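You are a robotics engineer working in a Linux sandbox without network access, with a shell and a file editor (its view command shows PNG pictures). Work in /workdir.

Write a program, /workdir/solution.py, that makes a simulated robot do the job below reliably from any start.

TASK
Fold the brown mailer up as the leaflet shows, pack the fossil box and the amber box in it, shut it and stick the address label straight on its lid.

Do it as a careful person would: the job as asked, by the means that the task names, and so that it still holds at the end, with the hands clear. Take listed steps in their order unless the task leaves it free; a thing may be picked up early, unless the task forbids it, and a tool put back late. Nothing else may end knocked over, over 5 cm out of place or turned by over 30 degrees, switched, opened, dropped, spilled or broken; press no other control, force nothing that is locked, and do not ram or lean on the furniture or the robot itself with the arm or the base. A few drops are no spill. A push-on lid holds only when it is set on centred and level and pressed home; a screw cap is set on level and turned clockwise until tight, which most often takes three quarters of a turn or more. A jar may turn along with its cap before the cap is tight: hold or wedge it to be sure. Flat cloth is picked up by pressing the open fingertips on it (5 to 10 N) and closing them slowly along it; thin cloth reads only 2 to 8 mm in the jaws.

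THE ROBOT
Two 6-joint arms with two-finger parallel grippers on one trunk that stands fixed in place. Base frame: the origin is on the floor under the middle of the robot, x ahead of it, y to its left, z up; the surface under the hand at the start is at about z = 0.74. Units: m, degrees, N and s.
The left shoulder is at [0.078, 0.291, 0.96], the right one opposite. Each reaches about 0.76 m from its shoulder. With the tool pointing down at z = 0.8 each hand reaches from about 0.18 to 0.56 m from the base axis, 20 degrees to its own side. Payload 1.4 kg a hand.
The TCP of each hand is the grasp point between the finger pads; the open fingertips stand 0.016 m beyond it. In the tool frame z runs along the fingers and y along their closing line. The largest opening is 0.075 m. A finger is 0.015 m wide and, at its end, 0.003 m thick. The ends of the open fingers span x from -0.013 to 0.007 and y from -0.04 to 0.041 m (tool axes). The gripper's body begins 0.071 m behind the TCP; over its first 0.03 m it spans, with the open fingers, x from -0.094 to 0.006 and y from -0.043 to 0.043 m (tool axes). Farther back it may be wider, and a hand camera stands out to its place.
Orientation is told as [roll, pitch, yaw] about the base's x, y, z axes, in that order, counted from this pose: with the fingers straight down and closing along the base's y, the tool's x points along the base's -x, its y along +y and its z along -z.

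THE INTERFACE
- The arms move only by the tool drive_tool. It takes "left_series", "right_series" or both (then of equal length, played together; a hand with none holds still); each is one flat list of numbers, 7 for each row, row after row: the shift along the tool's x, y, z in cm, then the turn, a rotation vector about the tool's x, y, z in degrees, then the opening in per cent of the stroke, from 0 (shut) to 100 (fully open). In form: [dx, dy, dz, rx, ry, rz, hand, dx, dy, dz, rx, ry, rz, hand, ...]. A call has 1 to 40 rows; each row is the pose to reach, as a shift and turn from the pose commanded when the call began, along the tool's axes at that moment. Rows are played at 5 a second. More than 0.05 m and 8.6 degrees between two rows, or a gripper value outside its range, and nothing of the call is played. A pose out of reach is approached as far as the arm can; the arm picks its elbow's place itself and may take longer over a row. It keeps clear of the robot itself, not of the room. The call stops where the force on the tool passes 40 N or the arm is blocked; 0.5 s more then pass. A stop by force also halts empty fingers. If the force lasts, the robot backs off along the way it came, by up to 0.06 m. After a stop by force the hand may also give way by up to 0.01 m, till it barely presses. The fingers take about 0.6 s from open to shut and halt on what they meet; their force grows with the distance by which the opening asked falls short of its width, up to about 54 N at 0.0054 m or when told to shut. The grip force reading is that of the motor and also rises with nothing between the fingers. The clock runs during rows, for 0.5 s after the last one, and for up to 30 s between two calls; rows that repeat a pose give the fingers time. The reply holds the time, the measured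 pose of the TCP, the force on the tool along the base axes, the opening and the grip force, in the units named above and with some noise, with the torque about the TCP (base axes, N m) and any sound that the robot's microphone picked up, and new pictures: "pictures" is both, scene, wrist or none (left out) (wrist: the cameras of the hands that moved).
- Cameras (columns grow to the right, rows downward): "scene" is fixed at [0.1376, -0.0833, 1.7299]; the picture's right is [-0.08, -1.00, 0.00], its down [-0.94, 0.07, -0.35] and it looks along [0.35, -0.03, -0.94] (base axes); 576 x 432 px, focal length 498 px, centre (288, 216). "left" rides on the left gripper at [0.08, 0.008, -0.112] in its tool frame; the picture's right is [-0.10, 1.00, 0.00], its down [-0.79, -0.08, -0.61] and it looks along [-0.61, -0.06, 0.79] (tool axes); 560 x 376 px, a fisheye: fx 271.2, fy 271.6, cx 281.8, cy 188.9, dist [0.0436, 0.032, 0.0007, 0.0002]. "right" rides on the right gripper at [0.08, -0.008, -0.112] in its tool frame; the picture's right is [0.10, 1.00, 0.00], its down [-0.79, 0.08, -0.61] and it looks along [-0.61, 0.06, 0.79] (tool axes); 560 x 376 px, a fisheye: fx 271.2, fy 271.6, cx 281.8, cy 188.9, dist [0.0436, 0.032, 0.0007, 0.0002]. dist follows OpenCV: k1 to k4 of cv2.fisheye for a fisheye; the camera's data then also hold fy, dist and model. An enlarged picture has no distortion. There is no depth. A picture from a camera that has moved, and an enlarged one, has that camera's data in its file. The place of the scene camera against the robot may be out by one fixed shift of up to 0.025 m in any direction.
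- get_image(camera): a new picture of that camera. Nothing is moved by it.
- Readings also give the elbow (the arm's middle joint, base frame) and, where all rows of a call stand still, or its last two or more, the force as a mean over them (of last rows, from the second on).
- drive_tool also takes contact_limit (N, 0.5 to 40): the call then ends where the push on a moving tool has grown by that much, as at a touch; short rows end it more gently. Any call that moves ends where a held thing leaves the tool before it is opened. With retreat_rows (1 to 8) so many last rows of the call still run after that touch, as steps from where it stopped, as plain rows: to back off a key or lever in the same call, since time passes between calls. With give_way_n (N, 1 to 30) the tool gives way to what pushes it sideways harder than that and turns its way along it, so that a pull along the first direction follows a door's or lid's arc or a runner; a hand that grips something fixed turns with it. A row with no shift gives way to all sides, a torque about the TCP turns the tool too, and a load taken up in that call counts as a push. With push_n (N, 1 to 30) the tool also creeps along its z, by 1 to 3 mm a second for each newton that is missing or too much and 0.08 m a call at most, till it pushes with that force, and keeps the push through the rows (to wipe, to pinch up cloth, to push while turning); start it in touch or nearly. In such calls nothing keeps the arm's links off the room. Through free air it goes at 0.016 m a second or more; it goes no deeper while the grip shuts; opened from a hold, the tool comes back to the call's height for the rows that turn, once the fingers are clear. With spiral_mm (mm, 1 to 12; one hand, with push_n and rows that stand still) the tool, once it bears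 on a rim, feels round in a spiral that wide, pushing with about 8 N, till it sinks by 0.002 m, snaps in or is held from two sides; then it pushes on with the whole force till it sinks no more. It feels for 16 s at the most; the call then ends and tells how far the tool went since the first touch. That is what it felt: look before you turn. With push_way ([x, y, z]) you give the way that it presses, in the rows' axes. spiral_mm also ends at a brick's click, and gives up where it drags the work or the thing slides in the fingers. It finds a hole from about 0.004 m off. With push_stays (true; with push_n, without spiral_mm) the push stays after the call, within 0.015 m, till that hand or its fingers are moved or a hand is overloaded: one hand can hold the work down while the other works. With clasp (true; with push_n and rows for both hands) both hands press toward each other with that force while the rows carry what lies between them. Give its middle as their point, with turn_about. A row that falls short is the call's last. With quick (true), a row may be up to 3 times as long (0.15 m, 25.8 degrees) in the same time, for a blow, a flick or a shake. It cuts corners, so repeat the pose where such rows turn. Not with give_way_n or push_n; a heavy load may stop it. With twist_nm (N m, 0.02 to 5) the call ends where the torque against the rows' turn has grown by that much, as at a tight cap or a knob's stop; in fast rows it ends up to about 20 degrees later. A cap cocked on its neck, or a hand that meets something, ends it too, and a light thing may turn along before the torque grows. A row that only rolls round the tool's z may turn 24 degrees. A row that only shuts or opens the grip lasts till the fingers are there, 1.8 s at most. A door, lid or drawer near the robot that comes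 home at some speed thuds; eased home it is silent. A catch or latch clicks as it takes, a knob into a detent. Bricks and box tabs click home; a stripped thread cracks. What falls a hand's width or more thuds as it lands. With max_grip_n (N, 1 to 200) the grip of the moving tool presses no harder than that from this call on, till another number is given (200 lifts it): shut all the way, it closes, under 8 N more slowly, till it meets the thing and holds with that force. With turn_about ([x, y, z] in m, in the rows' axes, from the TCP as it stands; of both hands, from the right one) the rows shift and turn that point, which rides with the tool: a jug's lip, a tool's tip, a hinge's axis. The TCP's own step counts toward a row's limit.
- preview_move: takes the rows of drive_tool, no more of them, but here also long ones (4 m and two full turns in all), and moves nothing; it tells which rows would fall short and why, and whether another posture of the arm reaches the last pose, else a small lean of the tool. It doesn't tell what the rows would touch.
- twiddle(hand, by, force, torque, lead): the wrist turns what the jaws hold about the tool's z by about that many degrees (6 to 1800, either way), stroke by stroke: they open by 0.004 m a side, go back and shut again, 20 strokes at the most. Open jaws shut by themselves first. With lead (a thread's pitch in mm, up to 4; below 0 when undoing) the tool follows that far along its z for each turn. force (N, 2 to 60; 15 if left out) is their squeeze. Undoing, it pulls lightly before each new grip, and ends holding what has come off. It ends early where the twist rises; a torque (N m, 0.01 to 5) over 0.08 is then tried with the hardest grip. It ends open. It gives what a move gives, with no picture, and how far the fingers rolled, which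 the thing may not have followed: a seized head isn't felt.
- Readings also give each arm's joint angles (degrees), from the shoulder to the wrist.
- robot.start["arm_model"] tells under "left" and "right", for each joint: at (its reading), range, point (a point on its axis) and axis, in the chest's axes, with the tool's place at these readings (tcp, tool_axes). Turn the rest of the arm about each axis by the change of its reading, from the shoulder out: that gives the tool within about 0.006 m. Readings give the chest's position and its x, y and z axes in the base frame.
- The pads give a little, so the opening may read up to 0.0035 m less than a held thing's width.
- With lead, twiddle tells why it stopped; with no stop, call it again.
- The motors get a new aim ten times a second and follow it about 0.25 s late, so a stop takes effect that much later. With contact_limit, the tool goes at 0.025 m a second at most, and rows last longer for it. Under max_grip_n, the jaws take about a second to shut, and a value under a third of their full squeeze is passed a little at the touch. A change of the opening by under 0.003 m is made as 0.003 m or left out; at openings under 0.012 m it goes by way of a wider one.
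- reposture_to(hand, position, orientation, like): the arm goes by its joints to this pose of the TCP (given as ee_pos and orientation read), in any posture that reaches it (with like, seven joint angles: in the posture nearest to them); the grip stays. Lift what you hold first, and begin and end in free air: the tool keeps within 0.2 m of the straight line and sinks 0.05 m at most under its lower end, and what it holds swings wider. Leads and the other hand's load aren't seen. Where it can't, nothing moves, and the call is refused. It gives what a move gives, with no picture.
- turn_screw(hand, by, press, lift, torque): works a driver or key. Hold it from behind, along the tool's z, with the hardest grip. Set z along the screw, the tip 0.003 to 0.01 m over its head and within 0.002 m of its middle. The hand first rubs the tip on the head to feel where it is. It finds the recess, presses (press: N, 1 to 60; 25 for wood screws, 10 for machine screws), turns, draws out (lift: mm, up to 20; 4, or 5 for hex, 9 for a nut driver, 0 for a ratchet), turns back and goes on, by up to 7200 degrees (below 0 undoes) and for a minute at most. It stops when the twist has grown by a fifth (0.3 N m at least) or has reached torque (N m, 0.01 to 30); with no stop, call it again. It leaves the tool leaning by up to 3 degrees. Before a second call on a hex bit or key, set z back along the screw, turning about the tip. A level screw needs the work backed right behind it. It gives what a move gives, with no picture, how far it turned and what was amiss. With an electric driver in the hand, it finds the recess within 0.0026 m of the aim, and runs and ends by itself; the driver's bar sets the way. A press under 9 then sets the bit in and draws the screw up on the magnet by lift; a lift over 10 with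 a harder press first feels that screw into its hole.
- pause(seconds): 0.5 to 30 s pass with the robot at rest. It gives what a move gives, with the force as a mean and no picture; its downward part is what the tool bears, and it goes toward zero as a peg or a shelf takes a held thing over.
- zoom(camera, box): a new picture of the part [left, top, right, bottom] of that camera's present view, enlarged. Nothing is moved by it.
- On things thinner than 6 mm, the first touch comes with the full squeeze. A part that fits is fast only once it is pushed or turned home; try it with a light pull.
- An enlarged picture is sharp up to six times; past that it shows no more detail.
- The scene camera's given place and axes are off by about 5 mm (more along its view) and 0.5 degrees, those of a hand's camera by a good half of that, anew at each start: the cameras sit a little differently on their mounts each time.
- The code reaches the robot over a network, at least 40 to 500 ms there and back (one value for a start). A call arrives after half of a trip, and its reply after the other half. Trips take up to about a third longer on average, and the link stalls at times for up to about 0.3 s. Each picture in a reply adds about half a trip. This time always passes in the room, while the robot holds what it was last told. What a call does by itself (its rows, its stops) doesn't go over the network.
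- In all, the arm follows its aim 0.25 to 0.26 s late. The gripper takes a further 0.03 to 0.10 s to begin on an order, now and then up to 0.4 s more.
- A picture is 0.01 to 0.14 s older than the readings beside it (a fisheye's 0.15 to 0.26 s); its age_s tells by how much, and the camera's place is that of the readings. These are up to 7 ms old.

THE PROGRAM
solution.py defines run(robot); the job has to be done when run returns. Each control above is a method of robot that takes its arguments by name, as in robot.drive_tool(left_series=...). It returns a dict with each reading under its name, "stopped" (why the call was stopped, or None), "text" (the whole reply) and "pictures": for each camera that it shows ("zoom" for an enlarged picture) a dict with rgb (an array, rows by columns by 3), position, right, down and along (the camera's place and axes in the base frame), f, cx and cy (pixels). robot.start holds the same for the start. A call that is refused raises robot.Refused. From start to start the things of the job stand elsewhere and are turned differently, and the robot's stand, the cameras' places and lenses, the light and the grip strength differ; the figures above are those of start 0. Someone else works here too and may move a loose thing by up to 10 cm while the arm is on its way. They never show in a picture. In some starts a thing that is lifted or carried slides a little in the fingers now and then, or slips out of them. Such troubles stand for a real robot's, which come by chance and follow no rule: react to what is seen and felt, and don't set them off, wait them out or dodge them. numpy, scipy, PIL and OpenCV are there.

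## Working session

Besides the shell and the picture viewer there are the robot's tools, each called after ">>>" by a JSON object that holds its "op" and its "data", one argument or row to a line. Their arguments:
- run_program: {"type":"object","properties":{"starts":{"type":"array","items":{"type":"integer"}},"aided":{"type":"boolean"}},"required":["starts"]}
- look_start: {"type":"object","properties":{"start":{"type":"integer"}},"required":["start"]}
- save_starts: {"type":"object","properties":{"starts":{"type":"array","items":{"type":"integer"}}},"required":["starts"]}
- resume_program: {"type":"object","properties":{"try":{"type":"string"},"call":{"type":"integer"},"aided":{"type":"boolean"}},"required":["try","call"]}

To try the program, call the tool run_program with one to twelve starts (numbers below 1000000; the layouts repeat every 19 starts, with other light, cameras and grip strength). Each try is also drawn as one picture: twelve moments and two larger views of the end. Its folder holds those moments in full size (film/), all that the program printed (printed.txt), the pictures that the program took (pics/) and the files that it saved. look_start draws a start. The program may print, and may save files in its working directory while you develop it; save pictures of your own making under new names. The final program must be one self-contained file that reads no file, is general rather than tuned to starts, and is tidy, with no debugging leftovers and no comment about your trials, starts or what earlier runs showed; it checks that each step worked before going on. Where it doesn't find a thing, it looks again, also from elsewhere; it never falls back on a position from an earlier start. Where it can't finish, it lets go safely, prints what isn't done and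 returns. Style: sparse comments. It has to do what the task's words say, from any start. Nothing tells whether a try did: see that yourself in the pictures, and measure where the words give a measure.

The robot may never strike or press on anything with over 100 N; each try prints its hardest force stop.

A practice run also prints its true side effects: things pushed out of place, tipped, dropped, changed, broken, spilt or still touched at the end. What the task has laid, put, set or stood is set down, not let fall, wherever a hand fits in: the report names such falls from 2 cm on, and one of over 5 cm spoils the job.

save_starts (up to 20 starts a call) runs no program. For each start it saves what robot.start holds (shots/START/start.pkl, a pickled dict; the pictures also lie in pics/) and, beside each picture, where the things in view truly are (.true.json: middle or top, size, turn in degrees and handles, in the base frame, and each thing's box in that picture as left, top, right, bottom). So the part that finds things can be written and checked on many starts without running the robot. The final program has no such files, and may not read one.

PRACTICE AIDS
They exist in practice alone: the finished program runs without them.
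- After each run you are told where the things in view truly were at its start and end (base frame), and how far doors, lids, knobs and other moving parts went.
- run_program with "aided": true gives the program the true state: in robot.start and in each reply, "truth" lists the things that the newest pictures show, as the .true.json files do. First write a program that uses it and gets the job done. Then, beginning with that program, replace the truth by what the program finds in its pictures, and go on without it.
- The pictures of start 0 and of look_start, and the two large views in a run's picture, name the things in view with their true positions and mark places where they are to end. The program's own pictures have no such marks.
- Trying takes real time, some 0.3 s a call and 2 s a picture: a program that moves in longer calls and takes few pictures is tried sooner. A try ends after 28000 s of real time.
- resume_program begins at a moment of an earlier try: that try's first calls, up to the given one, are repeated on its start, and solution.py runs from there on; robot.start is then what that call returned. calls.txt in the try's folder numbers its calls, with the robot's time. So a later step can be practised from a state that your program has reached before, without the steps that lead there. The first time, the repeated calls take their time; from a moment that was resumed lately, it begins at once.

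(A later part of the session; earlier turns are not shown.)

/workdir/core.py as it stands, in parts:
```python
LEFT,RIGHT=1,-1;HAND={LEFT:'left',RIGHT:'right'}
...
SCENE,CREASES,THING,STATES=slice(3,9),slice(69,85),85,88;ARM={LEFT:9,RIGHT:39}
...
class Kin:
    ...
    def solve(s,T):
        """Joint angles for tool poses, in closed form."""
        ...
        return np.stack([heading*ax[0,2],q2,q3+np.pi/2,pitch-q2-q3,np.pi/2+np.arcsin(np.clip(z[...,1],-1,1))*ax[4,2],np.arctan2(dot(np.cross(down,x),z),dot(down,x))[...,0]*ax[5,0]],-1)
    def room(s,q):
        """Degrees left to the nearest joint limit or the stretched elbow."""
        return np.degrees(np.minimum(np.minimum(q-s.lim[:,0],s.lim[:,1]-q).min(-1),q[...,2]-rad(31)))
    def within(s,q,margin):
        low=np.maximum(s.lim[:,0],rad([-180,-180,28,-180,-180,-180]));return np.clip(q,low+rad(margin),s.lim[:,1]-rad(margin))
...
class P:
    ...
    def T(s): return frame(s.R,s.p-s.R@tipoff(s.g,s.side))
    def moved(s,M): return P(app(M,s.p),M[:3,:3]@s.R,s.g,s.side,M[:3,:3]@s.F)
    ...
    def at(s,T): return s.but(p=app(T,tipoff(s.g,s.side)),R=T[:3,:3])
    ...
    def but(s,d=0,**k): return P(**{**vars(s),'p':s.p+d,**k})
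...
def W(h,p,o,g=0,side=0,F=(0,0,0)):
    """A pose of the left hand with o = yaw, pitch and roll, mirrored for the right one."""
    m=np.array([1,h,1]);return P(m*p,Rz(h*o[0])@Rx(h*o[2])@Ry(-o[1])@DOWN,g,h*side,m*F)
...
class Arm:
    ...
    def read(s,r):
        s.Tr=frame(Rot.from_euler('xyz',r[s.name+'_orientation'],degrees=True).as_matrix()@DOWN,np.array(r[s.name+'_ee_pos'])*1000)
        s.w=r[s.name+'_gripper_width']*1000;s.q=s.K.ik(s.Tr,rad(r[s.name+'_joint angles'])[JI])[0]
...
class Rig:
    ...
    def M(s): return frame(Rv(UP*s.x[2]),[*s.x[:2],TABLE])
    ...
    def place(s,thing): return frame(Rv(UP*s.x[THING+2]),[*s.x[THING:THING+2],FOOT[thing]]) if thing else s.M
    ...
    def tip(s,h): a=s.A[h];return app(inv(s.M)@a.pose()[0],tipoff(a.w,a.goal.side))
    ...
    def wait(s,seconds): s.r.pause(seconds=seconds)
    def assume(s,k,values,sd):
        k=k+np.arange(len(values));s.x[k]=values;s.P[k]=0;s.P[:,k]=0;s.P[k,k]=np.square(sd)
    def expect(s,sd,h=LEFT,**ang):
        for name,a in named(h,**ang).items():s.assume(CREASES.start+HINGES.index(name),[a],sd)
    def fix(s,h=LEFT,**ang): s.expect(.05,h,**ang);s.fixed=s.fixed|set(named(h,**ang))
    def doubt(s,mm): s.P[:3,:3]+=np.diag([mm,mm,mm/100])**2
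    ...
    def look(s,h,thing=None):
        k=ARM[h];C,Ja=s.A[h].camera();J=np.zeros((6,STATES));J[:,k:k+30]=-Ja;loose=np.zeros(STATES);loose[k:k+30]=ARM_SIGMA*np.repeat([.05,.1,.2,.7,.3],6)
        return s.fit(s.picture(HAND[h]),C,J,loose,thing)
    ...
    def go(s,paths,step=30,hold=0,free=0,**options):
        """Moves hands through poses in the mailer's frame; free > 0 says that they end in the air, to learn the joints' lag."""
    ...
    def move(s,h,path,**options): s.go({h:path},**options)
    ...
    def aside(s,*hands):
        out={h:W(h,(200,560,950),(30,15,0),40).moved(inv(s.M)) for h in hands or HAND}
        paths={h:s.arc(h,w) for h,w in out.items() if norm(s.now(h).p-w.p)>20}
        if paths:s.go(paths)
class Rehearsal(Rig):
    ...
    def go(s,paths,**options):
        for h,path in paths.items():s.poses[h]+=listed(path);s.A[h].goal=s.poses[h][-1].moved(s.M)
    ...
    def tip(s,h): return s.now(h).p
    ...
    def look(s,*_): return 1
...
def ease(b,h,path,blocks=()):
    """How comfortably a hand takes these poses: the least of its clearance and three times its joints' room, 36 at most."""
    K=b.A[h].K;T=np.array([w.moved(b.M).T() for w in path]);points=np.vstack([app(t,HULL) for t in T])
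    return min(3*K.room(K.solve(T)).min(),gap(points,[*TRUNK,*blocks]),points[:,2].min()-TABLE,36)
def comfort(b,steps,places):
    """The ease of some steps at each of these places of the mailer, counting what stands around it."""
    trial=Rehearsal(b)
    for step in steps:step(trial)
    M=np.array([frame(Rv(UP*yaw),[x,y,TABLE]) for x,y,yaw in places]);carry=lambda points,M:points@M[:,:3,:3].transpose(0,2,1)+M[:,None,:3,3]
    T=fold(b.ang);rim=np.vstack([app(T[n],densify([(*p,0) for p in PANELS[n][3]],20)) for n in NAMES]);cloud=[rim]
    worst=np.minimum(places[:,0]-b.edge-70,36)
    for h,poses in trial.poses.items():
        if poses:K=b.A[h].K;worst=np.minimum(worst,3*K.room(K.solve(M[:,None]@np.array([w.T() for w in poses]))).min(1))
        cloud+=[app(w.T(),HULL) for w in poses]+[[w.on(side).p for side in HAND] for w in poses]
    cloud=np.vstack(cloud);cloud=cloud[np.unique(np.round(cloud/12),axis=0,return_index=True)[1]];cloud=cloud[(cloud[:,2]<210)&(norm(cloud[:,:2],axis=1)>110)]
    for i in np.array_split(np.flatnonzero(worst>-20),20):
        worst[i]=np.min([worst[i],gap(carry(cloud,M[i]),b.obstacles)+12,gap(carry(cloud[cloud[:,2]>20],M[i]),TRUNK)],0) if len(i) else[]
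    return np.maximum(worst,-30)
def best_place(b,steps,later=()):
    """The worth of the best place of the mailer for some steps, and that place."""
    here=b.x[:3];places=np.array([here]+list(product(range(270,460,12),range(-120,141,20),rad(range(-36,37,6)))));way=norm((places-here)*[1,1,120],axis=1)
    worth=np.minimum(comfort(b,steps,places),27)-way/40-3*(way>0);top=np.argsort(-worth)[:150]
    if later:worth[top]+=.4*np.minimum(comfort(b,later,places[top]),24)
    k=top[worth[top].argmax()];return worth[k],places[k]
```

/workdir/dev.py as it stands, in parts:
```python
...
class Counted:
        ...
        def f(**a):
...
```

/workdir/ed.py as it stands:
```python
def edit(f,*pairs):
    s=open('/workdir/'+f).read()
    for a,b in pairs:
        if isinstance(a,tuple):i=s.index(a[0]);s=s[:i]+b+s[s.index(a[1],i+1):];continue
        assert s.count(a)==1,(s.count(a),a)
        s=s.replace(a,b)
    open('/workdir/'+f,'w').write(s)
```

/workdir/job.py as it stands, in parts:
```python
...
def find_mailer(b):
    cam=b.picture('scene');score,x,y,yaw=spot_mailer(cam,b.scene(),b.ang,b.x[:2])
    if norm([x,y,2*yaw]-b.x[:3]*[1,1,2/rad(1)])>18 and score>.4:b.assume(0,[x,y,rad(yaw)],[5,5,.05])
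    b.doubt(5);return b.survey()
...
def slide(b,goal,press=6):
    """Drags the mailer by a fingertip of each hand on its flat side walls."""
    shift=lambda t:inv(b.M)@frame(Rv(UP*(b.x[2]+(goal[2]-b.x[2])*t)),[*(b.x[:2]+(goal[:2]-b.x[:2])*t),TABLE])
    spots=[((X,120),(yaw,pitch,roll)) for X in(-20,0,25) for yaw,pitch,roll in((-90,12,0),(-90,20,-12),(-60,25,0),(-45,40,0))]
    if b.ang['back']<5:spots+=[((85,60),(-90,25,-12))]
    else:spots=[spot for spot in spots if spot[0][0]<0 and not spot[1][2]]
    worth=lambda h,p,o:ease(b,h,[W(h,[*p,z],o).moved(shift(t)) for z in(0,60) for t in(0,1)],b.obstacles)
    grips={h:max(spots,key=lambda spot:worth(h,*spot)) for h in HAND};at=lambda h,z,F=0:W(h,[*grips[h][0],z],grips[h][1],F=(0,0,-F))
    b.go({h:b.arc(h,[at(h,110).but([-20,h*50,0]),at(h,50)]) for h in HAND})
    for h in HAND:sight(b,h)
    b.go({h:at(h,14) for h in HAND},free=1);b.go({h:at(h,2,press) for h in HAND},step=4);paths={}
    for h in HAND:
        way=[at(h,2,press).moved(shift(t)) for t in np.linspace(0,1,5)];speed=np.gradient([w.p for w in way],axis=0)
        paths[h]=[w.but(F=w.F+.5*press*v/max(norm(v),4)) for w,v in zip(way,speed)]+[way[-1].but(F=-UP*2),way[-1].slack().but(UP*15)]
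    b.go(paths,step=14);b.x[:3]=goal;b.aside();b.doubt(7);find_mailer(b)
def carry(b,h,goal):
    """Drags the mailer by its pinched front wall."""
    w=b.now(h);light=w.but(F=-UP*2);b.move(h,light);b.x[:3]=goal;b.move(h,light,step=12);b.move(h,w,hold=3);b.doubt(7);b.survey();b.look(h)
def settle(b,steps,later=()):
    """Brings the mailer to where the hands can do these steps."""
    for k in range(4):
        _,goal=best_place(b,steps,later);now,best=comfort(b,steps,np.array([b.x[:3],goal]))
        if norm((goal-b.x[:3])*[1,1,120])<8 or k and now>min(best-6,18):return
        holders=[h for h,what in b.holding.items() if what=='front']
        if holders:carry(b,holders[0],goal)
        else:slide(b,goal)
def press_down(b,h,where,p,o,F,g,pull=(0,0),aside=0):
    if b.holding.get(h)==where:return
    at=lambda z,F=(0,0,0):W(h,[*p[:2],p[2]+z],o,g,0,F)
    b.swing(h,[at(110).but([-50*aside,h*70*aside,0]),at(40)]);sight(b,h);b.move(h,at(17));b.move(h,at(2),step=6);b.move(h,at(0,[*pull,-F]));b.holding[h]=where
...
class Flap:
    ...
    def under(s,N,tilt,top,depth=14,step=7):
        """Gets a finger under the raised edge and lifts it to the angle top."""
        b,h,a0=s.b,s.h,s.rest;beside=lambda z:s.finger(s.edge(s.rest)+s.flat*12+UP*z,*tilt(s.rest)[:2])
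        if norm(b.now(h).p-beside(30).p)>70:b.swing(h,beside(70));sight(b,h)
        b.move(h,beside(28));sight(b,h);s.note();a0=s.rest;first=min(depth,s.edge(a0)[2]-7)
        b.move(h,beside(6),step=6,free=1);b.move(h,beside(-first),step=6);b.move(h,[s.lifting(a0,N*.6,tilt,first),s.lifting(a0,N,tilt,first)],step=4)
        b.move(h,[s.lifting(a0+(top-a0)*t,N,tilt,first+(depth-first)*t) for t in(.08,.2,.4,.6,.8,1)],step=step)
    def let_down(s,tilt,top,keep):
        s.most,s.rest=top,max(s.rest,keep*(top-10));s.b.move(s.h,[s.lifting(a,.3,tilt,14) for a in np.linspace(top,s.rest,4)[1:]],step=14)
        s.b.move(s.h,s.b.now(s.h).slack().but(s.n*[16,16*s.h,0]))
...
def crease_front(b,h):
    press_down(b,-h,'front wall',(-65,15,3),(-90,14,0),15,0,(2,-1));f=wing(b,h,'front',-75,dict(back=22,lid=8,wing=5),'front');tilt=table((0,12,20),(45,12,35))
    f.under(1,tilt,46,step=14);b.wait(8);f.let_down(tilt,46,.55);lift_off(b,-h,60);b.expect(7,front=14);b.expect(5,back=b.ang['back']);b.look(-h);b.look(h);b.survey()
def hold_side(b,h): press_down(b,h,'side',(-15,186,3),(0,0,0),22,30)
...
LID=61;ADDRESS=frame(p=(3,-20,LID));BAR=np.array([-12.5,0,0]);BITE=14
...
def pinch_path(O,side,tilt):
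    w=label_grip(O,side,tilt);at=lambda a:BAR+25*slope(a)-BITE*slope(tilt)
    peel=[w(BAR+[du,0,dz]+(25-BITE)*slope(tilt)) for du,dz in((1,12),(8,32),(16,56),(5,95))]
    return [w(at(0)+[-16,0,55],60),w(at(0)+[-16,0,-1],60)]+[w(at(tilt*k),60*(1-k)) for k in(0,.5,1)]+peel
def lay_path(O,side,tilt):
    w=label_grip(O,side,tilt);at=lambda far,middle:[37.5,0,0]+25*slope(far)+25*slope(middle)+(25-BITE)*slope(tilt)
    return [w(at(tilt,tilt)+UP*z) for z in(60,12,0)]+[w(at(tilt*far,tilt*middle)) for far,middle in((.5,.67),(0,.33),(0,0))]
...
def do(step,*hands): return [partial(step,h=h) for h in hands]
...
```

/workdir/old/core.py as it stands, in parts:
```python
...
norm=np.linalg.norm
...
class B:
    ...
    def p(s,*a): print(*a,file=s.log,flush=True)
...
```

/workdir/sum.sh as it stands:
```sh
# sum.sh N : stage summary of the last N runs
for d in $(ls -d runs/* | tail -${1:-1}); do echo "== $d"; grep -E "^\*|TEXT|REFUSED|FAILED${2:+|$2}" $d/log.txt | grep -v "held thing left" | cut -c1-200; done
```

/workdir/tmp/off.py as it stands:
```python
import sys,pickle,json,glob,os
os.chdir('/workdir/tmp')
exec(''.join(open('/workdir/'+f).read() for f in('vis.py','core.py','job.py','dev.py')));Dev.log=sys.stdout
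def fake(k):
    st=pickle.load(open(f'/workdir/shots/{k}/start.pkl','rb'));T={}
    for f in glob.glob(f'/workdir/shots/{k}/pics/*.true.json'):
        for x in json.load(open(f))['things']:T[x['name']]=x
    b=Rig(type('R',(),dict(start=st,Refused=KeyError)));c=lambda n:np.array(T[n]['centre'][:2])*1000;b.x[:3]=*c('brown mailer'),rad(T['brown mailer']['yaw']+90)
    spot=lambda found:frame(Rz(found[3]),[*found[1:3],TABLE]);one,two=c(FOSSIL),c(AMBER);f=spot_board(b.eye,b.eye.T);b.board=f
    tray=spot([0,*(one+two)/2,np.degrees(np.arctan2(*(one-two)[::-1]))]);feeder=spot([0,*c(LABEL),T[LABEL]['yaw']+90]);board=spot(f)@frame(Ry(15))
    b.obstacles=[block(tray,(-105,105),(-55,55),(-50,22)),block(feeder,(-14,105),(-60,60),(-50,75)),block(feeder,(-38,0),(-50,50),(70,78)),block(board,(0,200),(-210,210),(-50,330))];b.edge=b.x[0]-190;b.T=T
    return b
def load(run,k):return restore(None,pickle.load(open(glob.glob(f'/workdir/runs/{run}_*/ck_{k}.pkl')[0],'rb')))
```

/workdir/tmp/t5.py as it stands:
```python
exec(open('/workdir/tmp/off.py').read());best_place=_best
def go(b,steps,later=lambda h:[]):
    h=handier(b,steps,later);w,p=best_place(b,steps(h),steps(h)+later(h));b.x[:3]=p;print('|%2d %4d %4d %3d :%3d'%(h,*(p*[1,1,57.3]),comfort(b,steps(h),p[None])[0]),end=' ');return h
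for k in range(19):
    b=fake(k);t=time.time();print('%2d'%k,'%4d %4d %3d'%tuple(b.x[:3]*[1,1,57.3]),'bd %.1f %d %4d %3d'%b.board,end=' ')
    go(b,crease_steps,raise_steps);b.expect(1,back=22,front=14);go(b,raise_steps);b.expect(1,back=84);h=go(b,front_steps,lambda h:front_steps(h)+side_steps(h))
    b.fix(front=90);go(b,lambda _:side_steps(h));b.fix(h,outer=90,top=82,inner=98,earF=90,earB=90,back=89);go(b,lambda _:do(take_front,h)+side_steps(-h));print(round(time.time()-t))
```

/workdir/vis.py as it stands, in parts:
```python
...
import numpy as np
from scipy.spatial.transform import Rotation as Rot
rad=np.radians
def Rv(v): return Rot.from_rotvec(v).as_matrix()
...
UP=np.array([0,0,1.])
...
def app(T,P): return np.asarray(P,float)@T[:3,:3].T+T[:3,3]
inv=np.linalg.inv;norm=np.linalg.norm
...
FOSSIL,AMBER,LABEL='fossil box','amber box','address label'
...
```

```bash
cd /workdir; bash sum.sh 3 "plan.*\]\s*[0-9]|under<crease_front.*front=" | cut -c1-150; cat tmp/t8.out
```

```text
== runs/079_start13
* 11 finding the mailer ok [358.  64. -34.] 
 plan [('crease_back', 1), ('crease_front', 1)] 30 [378.  40.  24.] [-30.  36.] 0.8
 plan [('crease_back', -1), ('crease_front', -1)] 31 [318.  80. -12.] [16.5 25.5] 0.9
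 plan [('crease_back', -1), ('crease_front', -1)] 31 [318.  80. -12.] [16.5 25.5] 0.7
 plan [('crease_back', -1), ('crease_front', -1)] 31 [318.  80. -12.] [19.5 25.5] 0.6
* 20 making room ok [340.  79. -22.] 
* 53 creasing the back wall ok [343.  80. -21.] back=22(21)
   65 under<crease_front r [146. -97. 115.] err [-2.8 -3.6 -1.8] F [-0.7  0.8  0.6] w 29.4 front=5 wingR=4 lid=4 back=44
   66 under<crease_front r [102. -97. 156.] err [-2.3  0.1 -1.9] F [-1.   0.1  1.4] w 29.4 front=13 wingR=6 lid=6 back=53
   67 under<crease_front r [ 73. -97. 180.] err [-1.2  0.3 -1.6] F [-1.2  0.   1.3] w 29.4 front=21 wingR=6 lid=6 back=56
   68 under<crease_front r [ 40. -97. 198.] err [-1.2  0.2  0.2] F [-1.1  0.4  0.6] w 29.4 front=30 wingR=6 lid=6 back=56
* 76 creasing the front wall NOT OK [341.  82. -21.] front=9(7) back=21(19) wingR=-0(5)
   82 under<crease_front r [ 193. -102.  116.] err [-1.9 -1.3 -0.7] F [0.2 0.2 0. ] w 29.4 front=5 wingR=5 back=20
   84 under<crease_front r [ 193. -102.   93.] err [ 0.5 -2.3  0.2] F [-0.1  0.5 -0.3] w 29.4 front=5 wingR=5 back=20
   85 under<crease_front r [ 193. -102.   73.] err [-0.   0.1 -1.4] F [-0.1 -0.2  0.5] w 29.4 front=5 wingR=5 back=20
   87 under<crease_front r [168. -97.  94.] err [ 5.7 -3.9  2.8] F [-1.6  1.5 -0.8] w 29.4 front=4 wingR=7 back=32
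   88 under<crease_front r [149. -97. 123.] err [ 3.3 -1.8  1.6] F [-1.3  0.9 -0.2] w 29.4 front=8 wingR=7 back=38
   89 under<crease_front r [107. -97. 162.] err [2.1 1.8 2.6] F [-1.1  0.3 -0.1] w 29.4 front=17 wingR=9 lid=4 back=46
   90 under<crease_front r [ 65. -97. 186.] err [0.5 2.4 3. ] F [-1.2  0.4 -0.1] w 29.4 front=25 wingR=10 lid=6 outerL=4 back=53
   91 under<crease_front r [ 38. -97. 200.] err [0.2 2.2 3. ] F [-1.2  0.5 -0.1] w 29.4 front=32 wingR=10 outerL=4 lid=6 back=54
* END 95 KeyError('stop') [('go', 901), ('go', 465), ('play', 444), ('f', 876)]
* truth wingR=5 back=19
== runs/079_start4
* 11 finding the mailer ok [243.  80. -25.] 
 plan [('crease_back', 1), ('crease_front', 1)] 14 [306. -20.   6.] [-30.   17.6] 1.1
 plan [('crease_back', -1), ('crease_front', -1)] 11 [318.  20. -24.] [-30.   18.3] 0.8
 plan [('crease_back', 1), ('crease_front', 1)] 14 [306. -20.   6.] [-30.   17.6] 0.5
 plan [('crease_back', 1), ('crease_front', 1)] 17 [306. -20.   6.] [10.6 17.6] 0.4
 plan [('crease_back', 1), ('crease_front', 1)] 17 [306. -20.   6.] [17.6 17.6] 0.5
* 29 making room ok [304. -10.   3.] 
* 62 creasing the back wall ok [307.  -9.   2.] back=22(21)
   74 under<crease_front l [144.  97. 117.] err [-1.9  3.3 -1.6] F [-0.8 -0.8  0.7] w 29.3 front=5 wingL=5 lid=4 back=44
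   75 under<crease_front l [101.  97. 157.] err [ 0.5  1.1 -0.9] F [-1.5 -0.6  1. ] w 29.3 front=14 wingL=6 lid=6 back=52
   76 under<crease_front l [ 72.  97. 180.] err [-1.5 -0.  -0.4] F [-1.1 -0.4  0.8] w 29.3 front=22 wingL=6 lid=6 back=54
   77 under<crease_front l [ 40.  97. 198.] err [0.1 0.6 0.9] F [-1.2 -0.8  0.1] w 29.3 front=31 wingL=6 lid=6 back=54
   78 under<crease_front l [  5.  97. 211.] err [8.1 0.6 0.6] F [-2.6 -0.6  0.8] w 29.5 front=39 wingL=12 lid=6 back=53
* 85 creasing the front wall ok [306.  -9.   2.] front=17(15) back=25(24)
* ALL DONE
* truth 
== runs/079_start9
* 11 finding the mailer ok [455. 129.   5.] 
 plan [('crease_back', 1), ('crease_front', 1)] 27 [390.  60.  30.] [-30.   26.6] 0.8
 plan [('crease_back', -1), ('crease_front', -1)] 31 [378. 140. -30.] [-30.   28.6] 0.8
 plan [('crease_back', -1), ('crease_front', -1)] 31 [378. 140. -30.] [-30.   28.6] 0.8
 plan [('crease_back', -1), ('crease_front', -1)] 32 [378. 140. -30.] [-30.   28.7] 0.7
 plan [('crease_back', -1), ('crease_front', -1)] 33 [378. 140. -30.] [-30.   28.7] 0.3
 plan [('crease_back', -1), ('crease_front', -1)] 33 [378. 140. -30.] [-30.   28.7] 0.6
* 47 making room ok [388. 135. -24.] 
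* TROUBLE 52 creasing the back wall : [497. -35. 819.] is out of reach for the right arm ['<lambda>', 'crease_back', 'loosen', 'flick', 'swing', 'go']
* TROUBLE 54 creasing the back wall : [497. -34. 819.] is out of reach for the right arm ['<lambda>', 'crease_back', 'loosen', 'flick', 'swing', 'go']
* TROUBLE 56 creasing the back wall : [497. -33. 819.] is out of reach for the right arm ['<lambda>', 'crease_back', 'loosen', 'flick', 'swing', 'go']
* END 58 Unfinished('creasing the back wall') [('run', 933), ('crease_walls', 831), ('attempt', 917), ('attempt', 560)]
* truth 
4 sticking the label on [477. 108. 865.] is out of reach for the left arm ['<lambda>', 'stick_label', 'press_down', 'swing']
9 pressing the label down [432. -11. 801.] is out of reach for the right arm ['<lambda>', 'smooth_label', 'swing']
press_down<crease_front 0:tip-base 13:fing-base | -1 [0.0, 5.0, 5.0] 15
press_back<<lambda> 6:motor-lid 7:motor-tuck 9:w6-wing 11:motor-wing 12:w5-tuck 13:body-room | -1 [27.0, -66.0, 41.0] 13
aside<press_back 2:tip-inner 14:fing-room | -1 [-15.0, -186.0, 5.0] 7
slide<settle -28:w6-wing -26:l4-tuck -25:w5-tuck -21:w6-lid -17:w6-tuck -3:w5-lid 0:cam-wing | -1 [58.0, -95.0, 2.0] 13
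under<raise_front 1:w5-room | -1 [-123.0, -56.0, 7.0] 15
nudge_back<<lambda> 7:fing-wing | -1 [118.0, -106.0, 104.0] 13
flick<loosen 6:fing-room 14:body-room | 1 [-5.0, 214.0, -2.0] 0
under<lift_side 4:fing-room | 1 [-5.0, 217.0, 7.0] 0
pack<<lambda> -13:cam-room -13:fing-room | 1 [-161.0, 257.0, 24.0] 4
aside<shut 0:tip-lid 14:fing-lid | -1 [-17.0, -25.0, 68.0] 15
turn_box<stick_label 1:fing-front 5:cam-room 5:tip-front 6:fing-tuck 8:fing-lid 11:fing-earF 11:fing-inner | -1 [-72.0, -72.0, 35.0] 0
stick_label<<lambda> 0:fing-room | -1 [20.0, -326.0, 63.0] 13
aside<stick_label 1:tip-lid 4:tip-top 4:tip-wing 5:tip-inner 7:fing-top 9:fing-inner 9:tip-outer | 1 [32.0, 68.0, 64.0] 13
press_down<hold_side 14:fing-room | 1 [-15.0, 186.0, 3.0] 0
under<crease_back 7:body-room 10:fing-room | -1 [210.0, -102.0, 14.0] 7
carry<settle -28:w5-tuck -27:w6-lid -26:w6-wing -25:l4-tuck -22:w6-tuck -10:w5-lid -3:l4-lid | 1 [15.0, 45.0, 3.0] 13
```

```bash
cd /workdir && python3 - <<'E'
from ed import edit
edit('core.py',(("    def room(s,q):","    def within("),'''    def room(s,q):
        """Roughly how many mm the tool is from a joint's limit or the arm's full stretch."""
        return np.minimum(3*np.degrees(np.minimum(q-s.lim[:,0],s.lim[:,1]-q).min(-1)),510*(.995-np.cos(q[...,2]/2-rad(7))))
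'''),("min(3*K.room(K.solve(T)).min()","min(K.room(K.solve(T)).min()"),("np.minimum(worst,3*K.room(","np.minimum(worst,K.room("),
("the least of its clearance and three times its joints' room, 36 at most.","the least of its clearance and its joints' room, 36 mm at most."),
(("def best_place(",'    if later:'),'''def best_place(b,steps,later=()):
    """The worth of the best place of the mailer for some steps, and that place."""
    grid=np.stack(np.meshgrid(range(258,472,12),range(-140,161,20),rad(range(-42,43,6)),indexing='ij'),-1);places=grid.reshape(-1,3)
    worth=np.minimum(comfort(b,steps,places),27);around=uniform_filter(worth.reshape(grid.shape[:3]),3,mode='constant').ravel()
    worth=(worth+np.minimum(around,worth))/2-norm((places-b.x[:3])*[1,1,120],axis=1)/50;top=np.argsort(-worth)[:150]
'''))
edit('vis.py',("from scipy.spatial","from scipy.ndimage import uniform_filter\nfrom scipy.spatial"))
edit('job.py',(("    b.go({h:at(h,14) for h in HAND}","def carry("),'''    b.go({h:at(h,14) for h in HAND},free=1);b.go({h:at(h,2,press) for h in HAND},step=4);drag=.55*press
    for _ in range(4):
        local={h:b.tip(h) for h in HAND};paths={}
        for h in HAND:
            way=[at(h,2,press).but(p=[*local[h][:2],2]).moved(shift(t)) for t in np.linspace(0,1,5)];speed=np.gradient([w.p for w in way],axis=0)
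            paths[h]=[w.but(F=w.F+drag*v/max(norm(v),2)) for w,v in zip(way,speed)]
        b.go(paths,step=12);drag=min(drag+.6,.8*press);one,two=(app(b.M,b.tip(h)) for h in HAND);heading=lambda v:np.arctan2(*-v[:2]*[1,-1])
        b.x[2]=heading(one-two)-heading(local[LEFT]-local[RIGHT]);b.x[:2]=((one+two)/2-Rv(UP*b.x[2])@(local[LEFT]+local[RIGHT])/2)[:2];b.doubt(7)
        seen=[b.look(h) for h in HAND]
        if not all(seen) or norm((goal-b.x[:3])*[1,1,120])<7 or max(norm((b.tip(h)-at(h,2).p)*[1,1.3,0]) for h in HAND)>28:break
    here={h:at(h,2).but(p=b.tip(h)) for h in HAND};b.go({h:[w.but(F=-UP*3),w.but(UP*15)] for h,w in here.items()});b.aside();b.doubt(3);find_mailer(b)
'''),("dict(back=22,lid=8,wing=5)","dict(back=33,lid=6,wing=6)"),("f.under(1,tilt,46,step=14);b.wait(8);f.let_down(tilt,46,.55)","f.under(1,tilt,41,18,14);b.wait(8);f.let_down(tilt,41,.5)"),
("        if norm((goal-b.x[:3])*[1,1,120])<8 or k and now>min(best-6,18):return","        if now>min(best-5,16 if k else 22) and(k or not later or comfort(b,later,b.x[None,:3])>5):return"))
E
cat > tmp/t9.py <<'E'
exec(open('/workdir/tmp/off.py').read())
b=fake(4);K=b.A[1].K
for x,y,yaw in((426,80,0),(380,-30,0),(426,40,24)):
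  b.x[:3]=x,y,rad(yaw)
  for z in(64,104,174):print(np.degrees(K.solve(W(1,(32,68,z),(0,0,-42)).moved(b.M).T())).round(),np.degrees(b.A[-1].K.solve(W(-1,(25,0,z-60),(0,10,0),40).moved(b.M@ADDRESS).T())).round())
E
python3 tmp/t9.py; timeout 550 python3 -u tmp/t5.py
```

```text
[ 4. 48. 85. 43. 48.  5.] [42. 78. 14. 80. 97. 41.]
[ 4. 44. 82. 50. 48.  5.] [42. 74. 14. 85. 97. 41.]
[ 4. 39. 74. 63. 48.  5.] [42. 67. 14. 92. 97. 41.]
[20. 41. 99. 23. 51. 26.] [35. 41. 85. 46. 96. 35.]
[20. 36. 97. 30. 51. 26.] [35. 38. 81. 53. 96. 35.]
[20. 30. 89. 44. 51. 26.] [35. 36. 68. 68. 96. 35.]
[  9.  30. 120.   4.  56.  41.] [40. 68. 34. 68. 93. 15.]
[  9.  24. 117.  12.  56.  41.] [40. 74. 14. 83. 93. 15.]
[  9.  17. 110.  27.  56.  41.] [40. 67. 14. 90. 93. 15.]
 0  432  -33 -20 bd 0.9 699   25  12 | 1  378  -40  30 : 31 | 1  390  -40  30 : 33 | 1  426  -40   6 : 33 | 1  426  -40   0 : 31 | 1  390   40   6 : 36 9
 1  402    4 -35 bd 0.8 702   28   6 | 1  390   20  30 : 36 |-1  402   80 -36 : 26 |-1  450   60 -18 : 34 | 1  366   80  18 : 36 | 1  402   20  -6 : 28 9
 2  372   57 -25 bd 0.7 672  121  -9 | 1  342   40  18 : 36 |-1  306   60 -12 : 21 |-1  414   40 -24 : 36 | 1  318  100  24 : 17 | 1  390   20  -6 : 34 10
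 3  395  -11  28 bd 0.8 696  142  -3 | 1  378  -20  30 : 36 | 1  390  -20  30 : 35 | 1  438  -40  12 : 36 | 1  438  -40   6 : 36 | 1  390   40   6 : 36 10
 4  250   80 -24 bd 0.6 663   31   9 |-1  378   80 -30 : 36 |-1  390   60 -30 : 31 |-1  438   60 -18 : 36 | 1  438   80  -6 : 36 | 1  438   60  -6 : 30 10
 5  400  -51 -31 bd 0.8 723   55  18 |-1  390    0 -30 : 36 |-1  390   20 -30 : 30 |-1  450    0 -18 : 36 | 1  450    0 -12 : 36 | 1  450  -20  -6 : 28 9
 6  313   94  28 bd 0.7 600   97 -12 |-1  318   80 -12 : 15 |-1  330   60 -18 : 21 |-1  450   80 -18 : 34 | 1  330  100  30 : 17 | 1  402   40  -6 : 28 10
 7  242  -12  14 bd 0.5 576    1  -9 | 1  306   40  12 : 13 | 1  330  -40  18 : 19 | 1  426  -40   6 : 33 | 1  426  -40   0 : 35 | 1  378   40   6 : 36 10
 8  336   -3   7 bd 0.8 636   46  -3 | 1  342  -20  18 : 29 | 1  402  -20  30 : 21 | 1  450   20  18 : 29 | 1  378  -60 -12 : 36 | 1  390   80   6 : 36 9
 9  462  128   5 bd 0.9 768  184  -9 | 1  378   60  24 : 36 |-1  378  120 -30 : 26 |-1  438  100 -12 : 36 | 1  390  140  12 : 36 | 1  450  120   6 : 34 8
10  338   67 -20 bd 0.8 651   19  12 | 1  342   60  18 : 33 |-1  402  120 -36 : 28 |-1  438   80 -18 : 36 | 1  330  140  30 : 25 | 1  414   60   0 : 28 10
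11  329  -50  19 bd 0.5 609  -35   0 | 1  318  -60  12 : 25 | 1  366  -60  24 : 24 | 1  426  -60  18 : 27 | 1  366 -120 -18 : 28 | 1  390   20   6 : 36 10
12  475  -48  -5 bd 0.8 765   58   6 | 1  390    0  30 : 35 | 1  390    0  30 : 22 | 1  426    0  12 : 36 | 1  426    0   0 : 36 | 1  414  100   0 : 36 8
13  353   64 -35 bd 0.8 675   67  -9 | 1  378   40  24 : 36 |-1  378   80 -30 : 25 | 1  450   60  18 : 36 | 1  414   40   0 : 36 | 1  390  120   6 : 36 10
14  350  -80   9 bd 0.8 690  -65  15 | 1  354  -40  24 : 36 | 1  390  -20  30 : 33 | 1  426  -20  12 : 34 | 1  414  -40  -6 : 28 | 1  414   60   6 : 36 10
15  359  -15   9 bd 0.9 696    4  12 | 1  378  -40  30 : 36 | 1  390  -40  30 : 35 | 1  438  -60  18 : 36 | 1  450  -60  12 : 36 | 1  426    0  12 : 36 10
16  285 -122 -10 bd 0.7 666 -107  -6 | 1  354  -80  24 : 33 | 1  390  -80  30 : 30 | 1  438  -60  18 : 33 | 1  390  -80  -6 : 29 | 1  402    0   6 : 36 10
17  281   47  30 bd 0.8 591  -62   6 | 1  306  -20   6 : 17 |-1  330   60 -18 : 21 | 1  450   60  18 : 28 | 1  414   40  -6 : 27 | 1  390  120   6 : 36 10
18  463  -18  11 bd 0.9 768   58  -3 | 1  390  -20  30 : 29 | 1  390  -20  30 : 32 | 1  438    0  12 : 36 | 1  426  -40  -6 : 36 | 1  402   60  12 : 36 8
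```

```bash
cd /workdir && cat > tmp/t9.py <<'E'
exec(open('/workdir/tmp/off.py').read());best_place=_best
def lay(b,side,t):
    press_down(b,LEFT,'lid',(32,68,LID),(0,0,-42),12,0);b.move(RIGHT,lay_path(ADDRESS,side,t));b.move(RIGHT,W(RIGHT,(25,0,0),(0,20,0),40).moved(ADDRESS))
for k in(0,1,9,15,16,4,7,11):
    b=fake(k);b.fix(1,outer=90,top=82,inner=98,earF=90,earB=90,back=89,front=90,wing=90);b.fix(-1,outer=90,top=82,inner=98,earF=90,earB=90,wing=90);b.expect(1,tuck=35);b.edge=200
    x=b.T[LABEL];b.assume(THING,[*np.array(x['centre'][:2])*1000,rad(x['yaw']+90)],[1,1,.01]);print(k,np.round(b.x[85:]*[1,1,57.3]),end=' ')
    for side in HAND:print([round(ease(b,RIGHT,pinch_path(inv(b.M)@b.place(LABEL),side,t),b.obstacles[1:2])) for t in range(30,76,9)],end=' ')
    print()
    if k in(0,16,7):
      for side,t,h in product(HAND,(39,48,57),HAND):
        steps=do(shut,h)+[partial(lay,side=side,t=t)];w,p=best_place(b,steps);print('     ',side,t,h,(p*[1,1,57.3]).round(),[round(comfort(b,[s],p[None])[0]) for s in steps+do(bend_tuck,h)])
E
sed -i "s/^    cloud=np.vstack(cloud);cloud=cloud\[np.unique/    cloud=np.vstack(cloud);cloud=cloud[np.unique/; s/rim=np.vstack(\[app(T\[n\],densify(\[(\*p,0) for p in PANELS\[n\]\[3\]\],20)) for n in NAMES\]);cloud=\[rim\]/rim=np.vstack([app(T[n],densify([(*p,0) for p in PANELS[n][3]],20)) for n in NAMES]);cloud=[rim*[1,.95,1]]/" core.py; python3 tmp/t9.py
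```

```text
0 [ 471. -367.   35.] [-58, -65, -66, -64, -60, -55] [36, 36, 36, 34, 30, 27] 
      1 39 1 [390.   0.  24.] [36, 36, 36]
      1 39 -1 [378. -40.  -6.] [36, 36, 24]
      1 48 1 [366.   0.  12.] [36, 36, 36]
      1 48 -1 [366. -20. -12.] [36, 36, 29]
      1 57 1 [366.   0.  12.] [36, 36, 36]
      1 57 -1 [366. -20. -12.] [36, 36, 29]
      -1 39 1 [378. -20.  24.] [36, 36, 36]
      -1 39 -1 [ 390. -140.    0.] [12, 15, -16]
      -1 48 1 [402.   0.  30.] [36, 36, 36]
      -1 48 -1 [ 366. -100.    6.] [16, 16, -11]
      -1 57 1 [402.   0.  30.] [36, 36, 36]
      -1 57 -1 [ 342. -120.    6.] [17, 17, -30]
1 [ 468. -306.   34.] [-13, -22, -26, -26, -24, -20] [36, 36, 36, 34, 30, 27] 
9 [ 502. -253.   40.] [-4, -14, -19, -20, -19, -17] [36, 36, 36, 34, 30, 27] 
15 [ 444. -408.   26.] [-50, -56, -58, -56, -51, -46] [36, 36, 36, 34, 30, 27] 
16 [ 399. -413.   28.] [-97, -94, -89, -82, -74, -65] [21, 32, 36, 34, 30, 27] 
      1 39 1 [378. -40.  30.] [35, 36, 30]
      1 39 -1 [378. -60.  -6.] [36, 35, 19]
      1 48 1 [366. -40.  24.] [35, 36, 36]
      1 48 -1 [366. -60.  -6.] [36, 36, 15]
      1 57 1 [342. -40.  12.] [34, 36, 36]
      1 57 -1 [354. -60.  -6.] [36, 36, 9]
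      -1 39 1 [378. -40.  30.] [35, 36, 30]
      -1 39 -1 [ 390. -140.    0.] [13, 15, -16]
      -1 48 1 [366. -40.  24.] [35, 36, 36]
      -1 48 -1 [ 366. -100.    6.] [16, 16, -11]
      -1 57 1 [366. -40.  24.] [35, 36, 36]
      -1 57 -1 [ 342. -120.    6.] [17, 17, -30]
4 [ 345. -302.   -8.] [-42, -19, 7, 25, 30, 27] [-143, -25, -4, 12, 30, 27] 
7 [ 383. -359.    7.] [-18, -4, 14, 34, 30, 27] [-5, 5, 23, 34, 30, 27] 
      1 39 1 [378.   0.  24.] [36, 36, 36]
      1 39 -1 [378. -40.  -6.] [36, 36, 24]
      1 48 1 [354.   0.  12.] [36, 36, 34]
      1 48 -1 [342.   0.  -6.] [36, 36, 27]
      1 57 1 [342.   0.   6.] [36, 36, 26]
      1 57 -1 [330.  20.  -6.] [30, 36, 32]
      -1 39 1 [378. -20.  24.] [36, 36, 36]
      -1 39 -1 [ 390. -140.    0.] [12, 15, -16]
      -1 48 1 [366. -40.  24.] [35, 36, 36]
      -1 48 -1 [294. -20.  24.] [13, 14, -30]
      -1 57 1 [366. -40.  24.] [35, 36, 36]
      -1 57 -1 [306. -60.  18.] [16, 17, -30]
11 [ 415. -375.    7.] [6, 25, 36, 34, 30, 27] [23, 36, 36, 34, 30, 27] 
```

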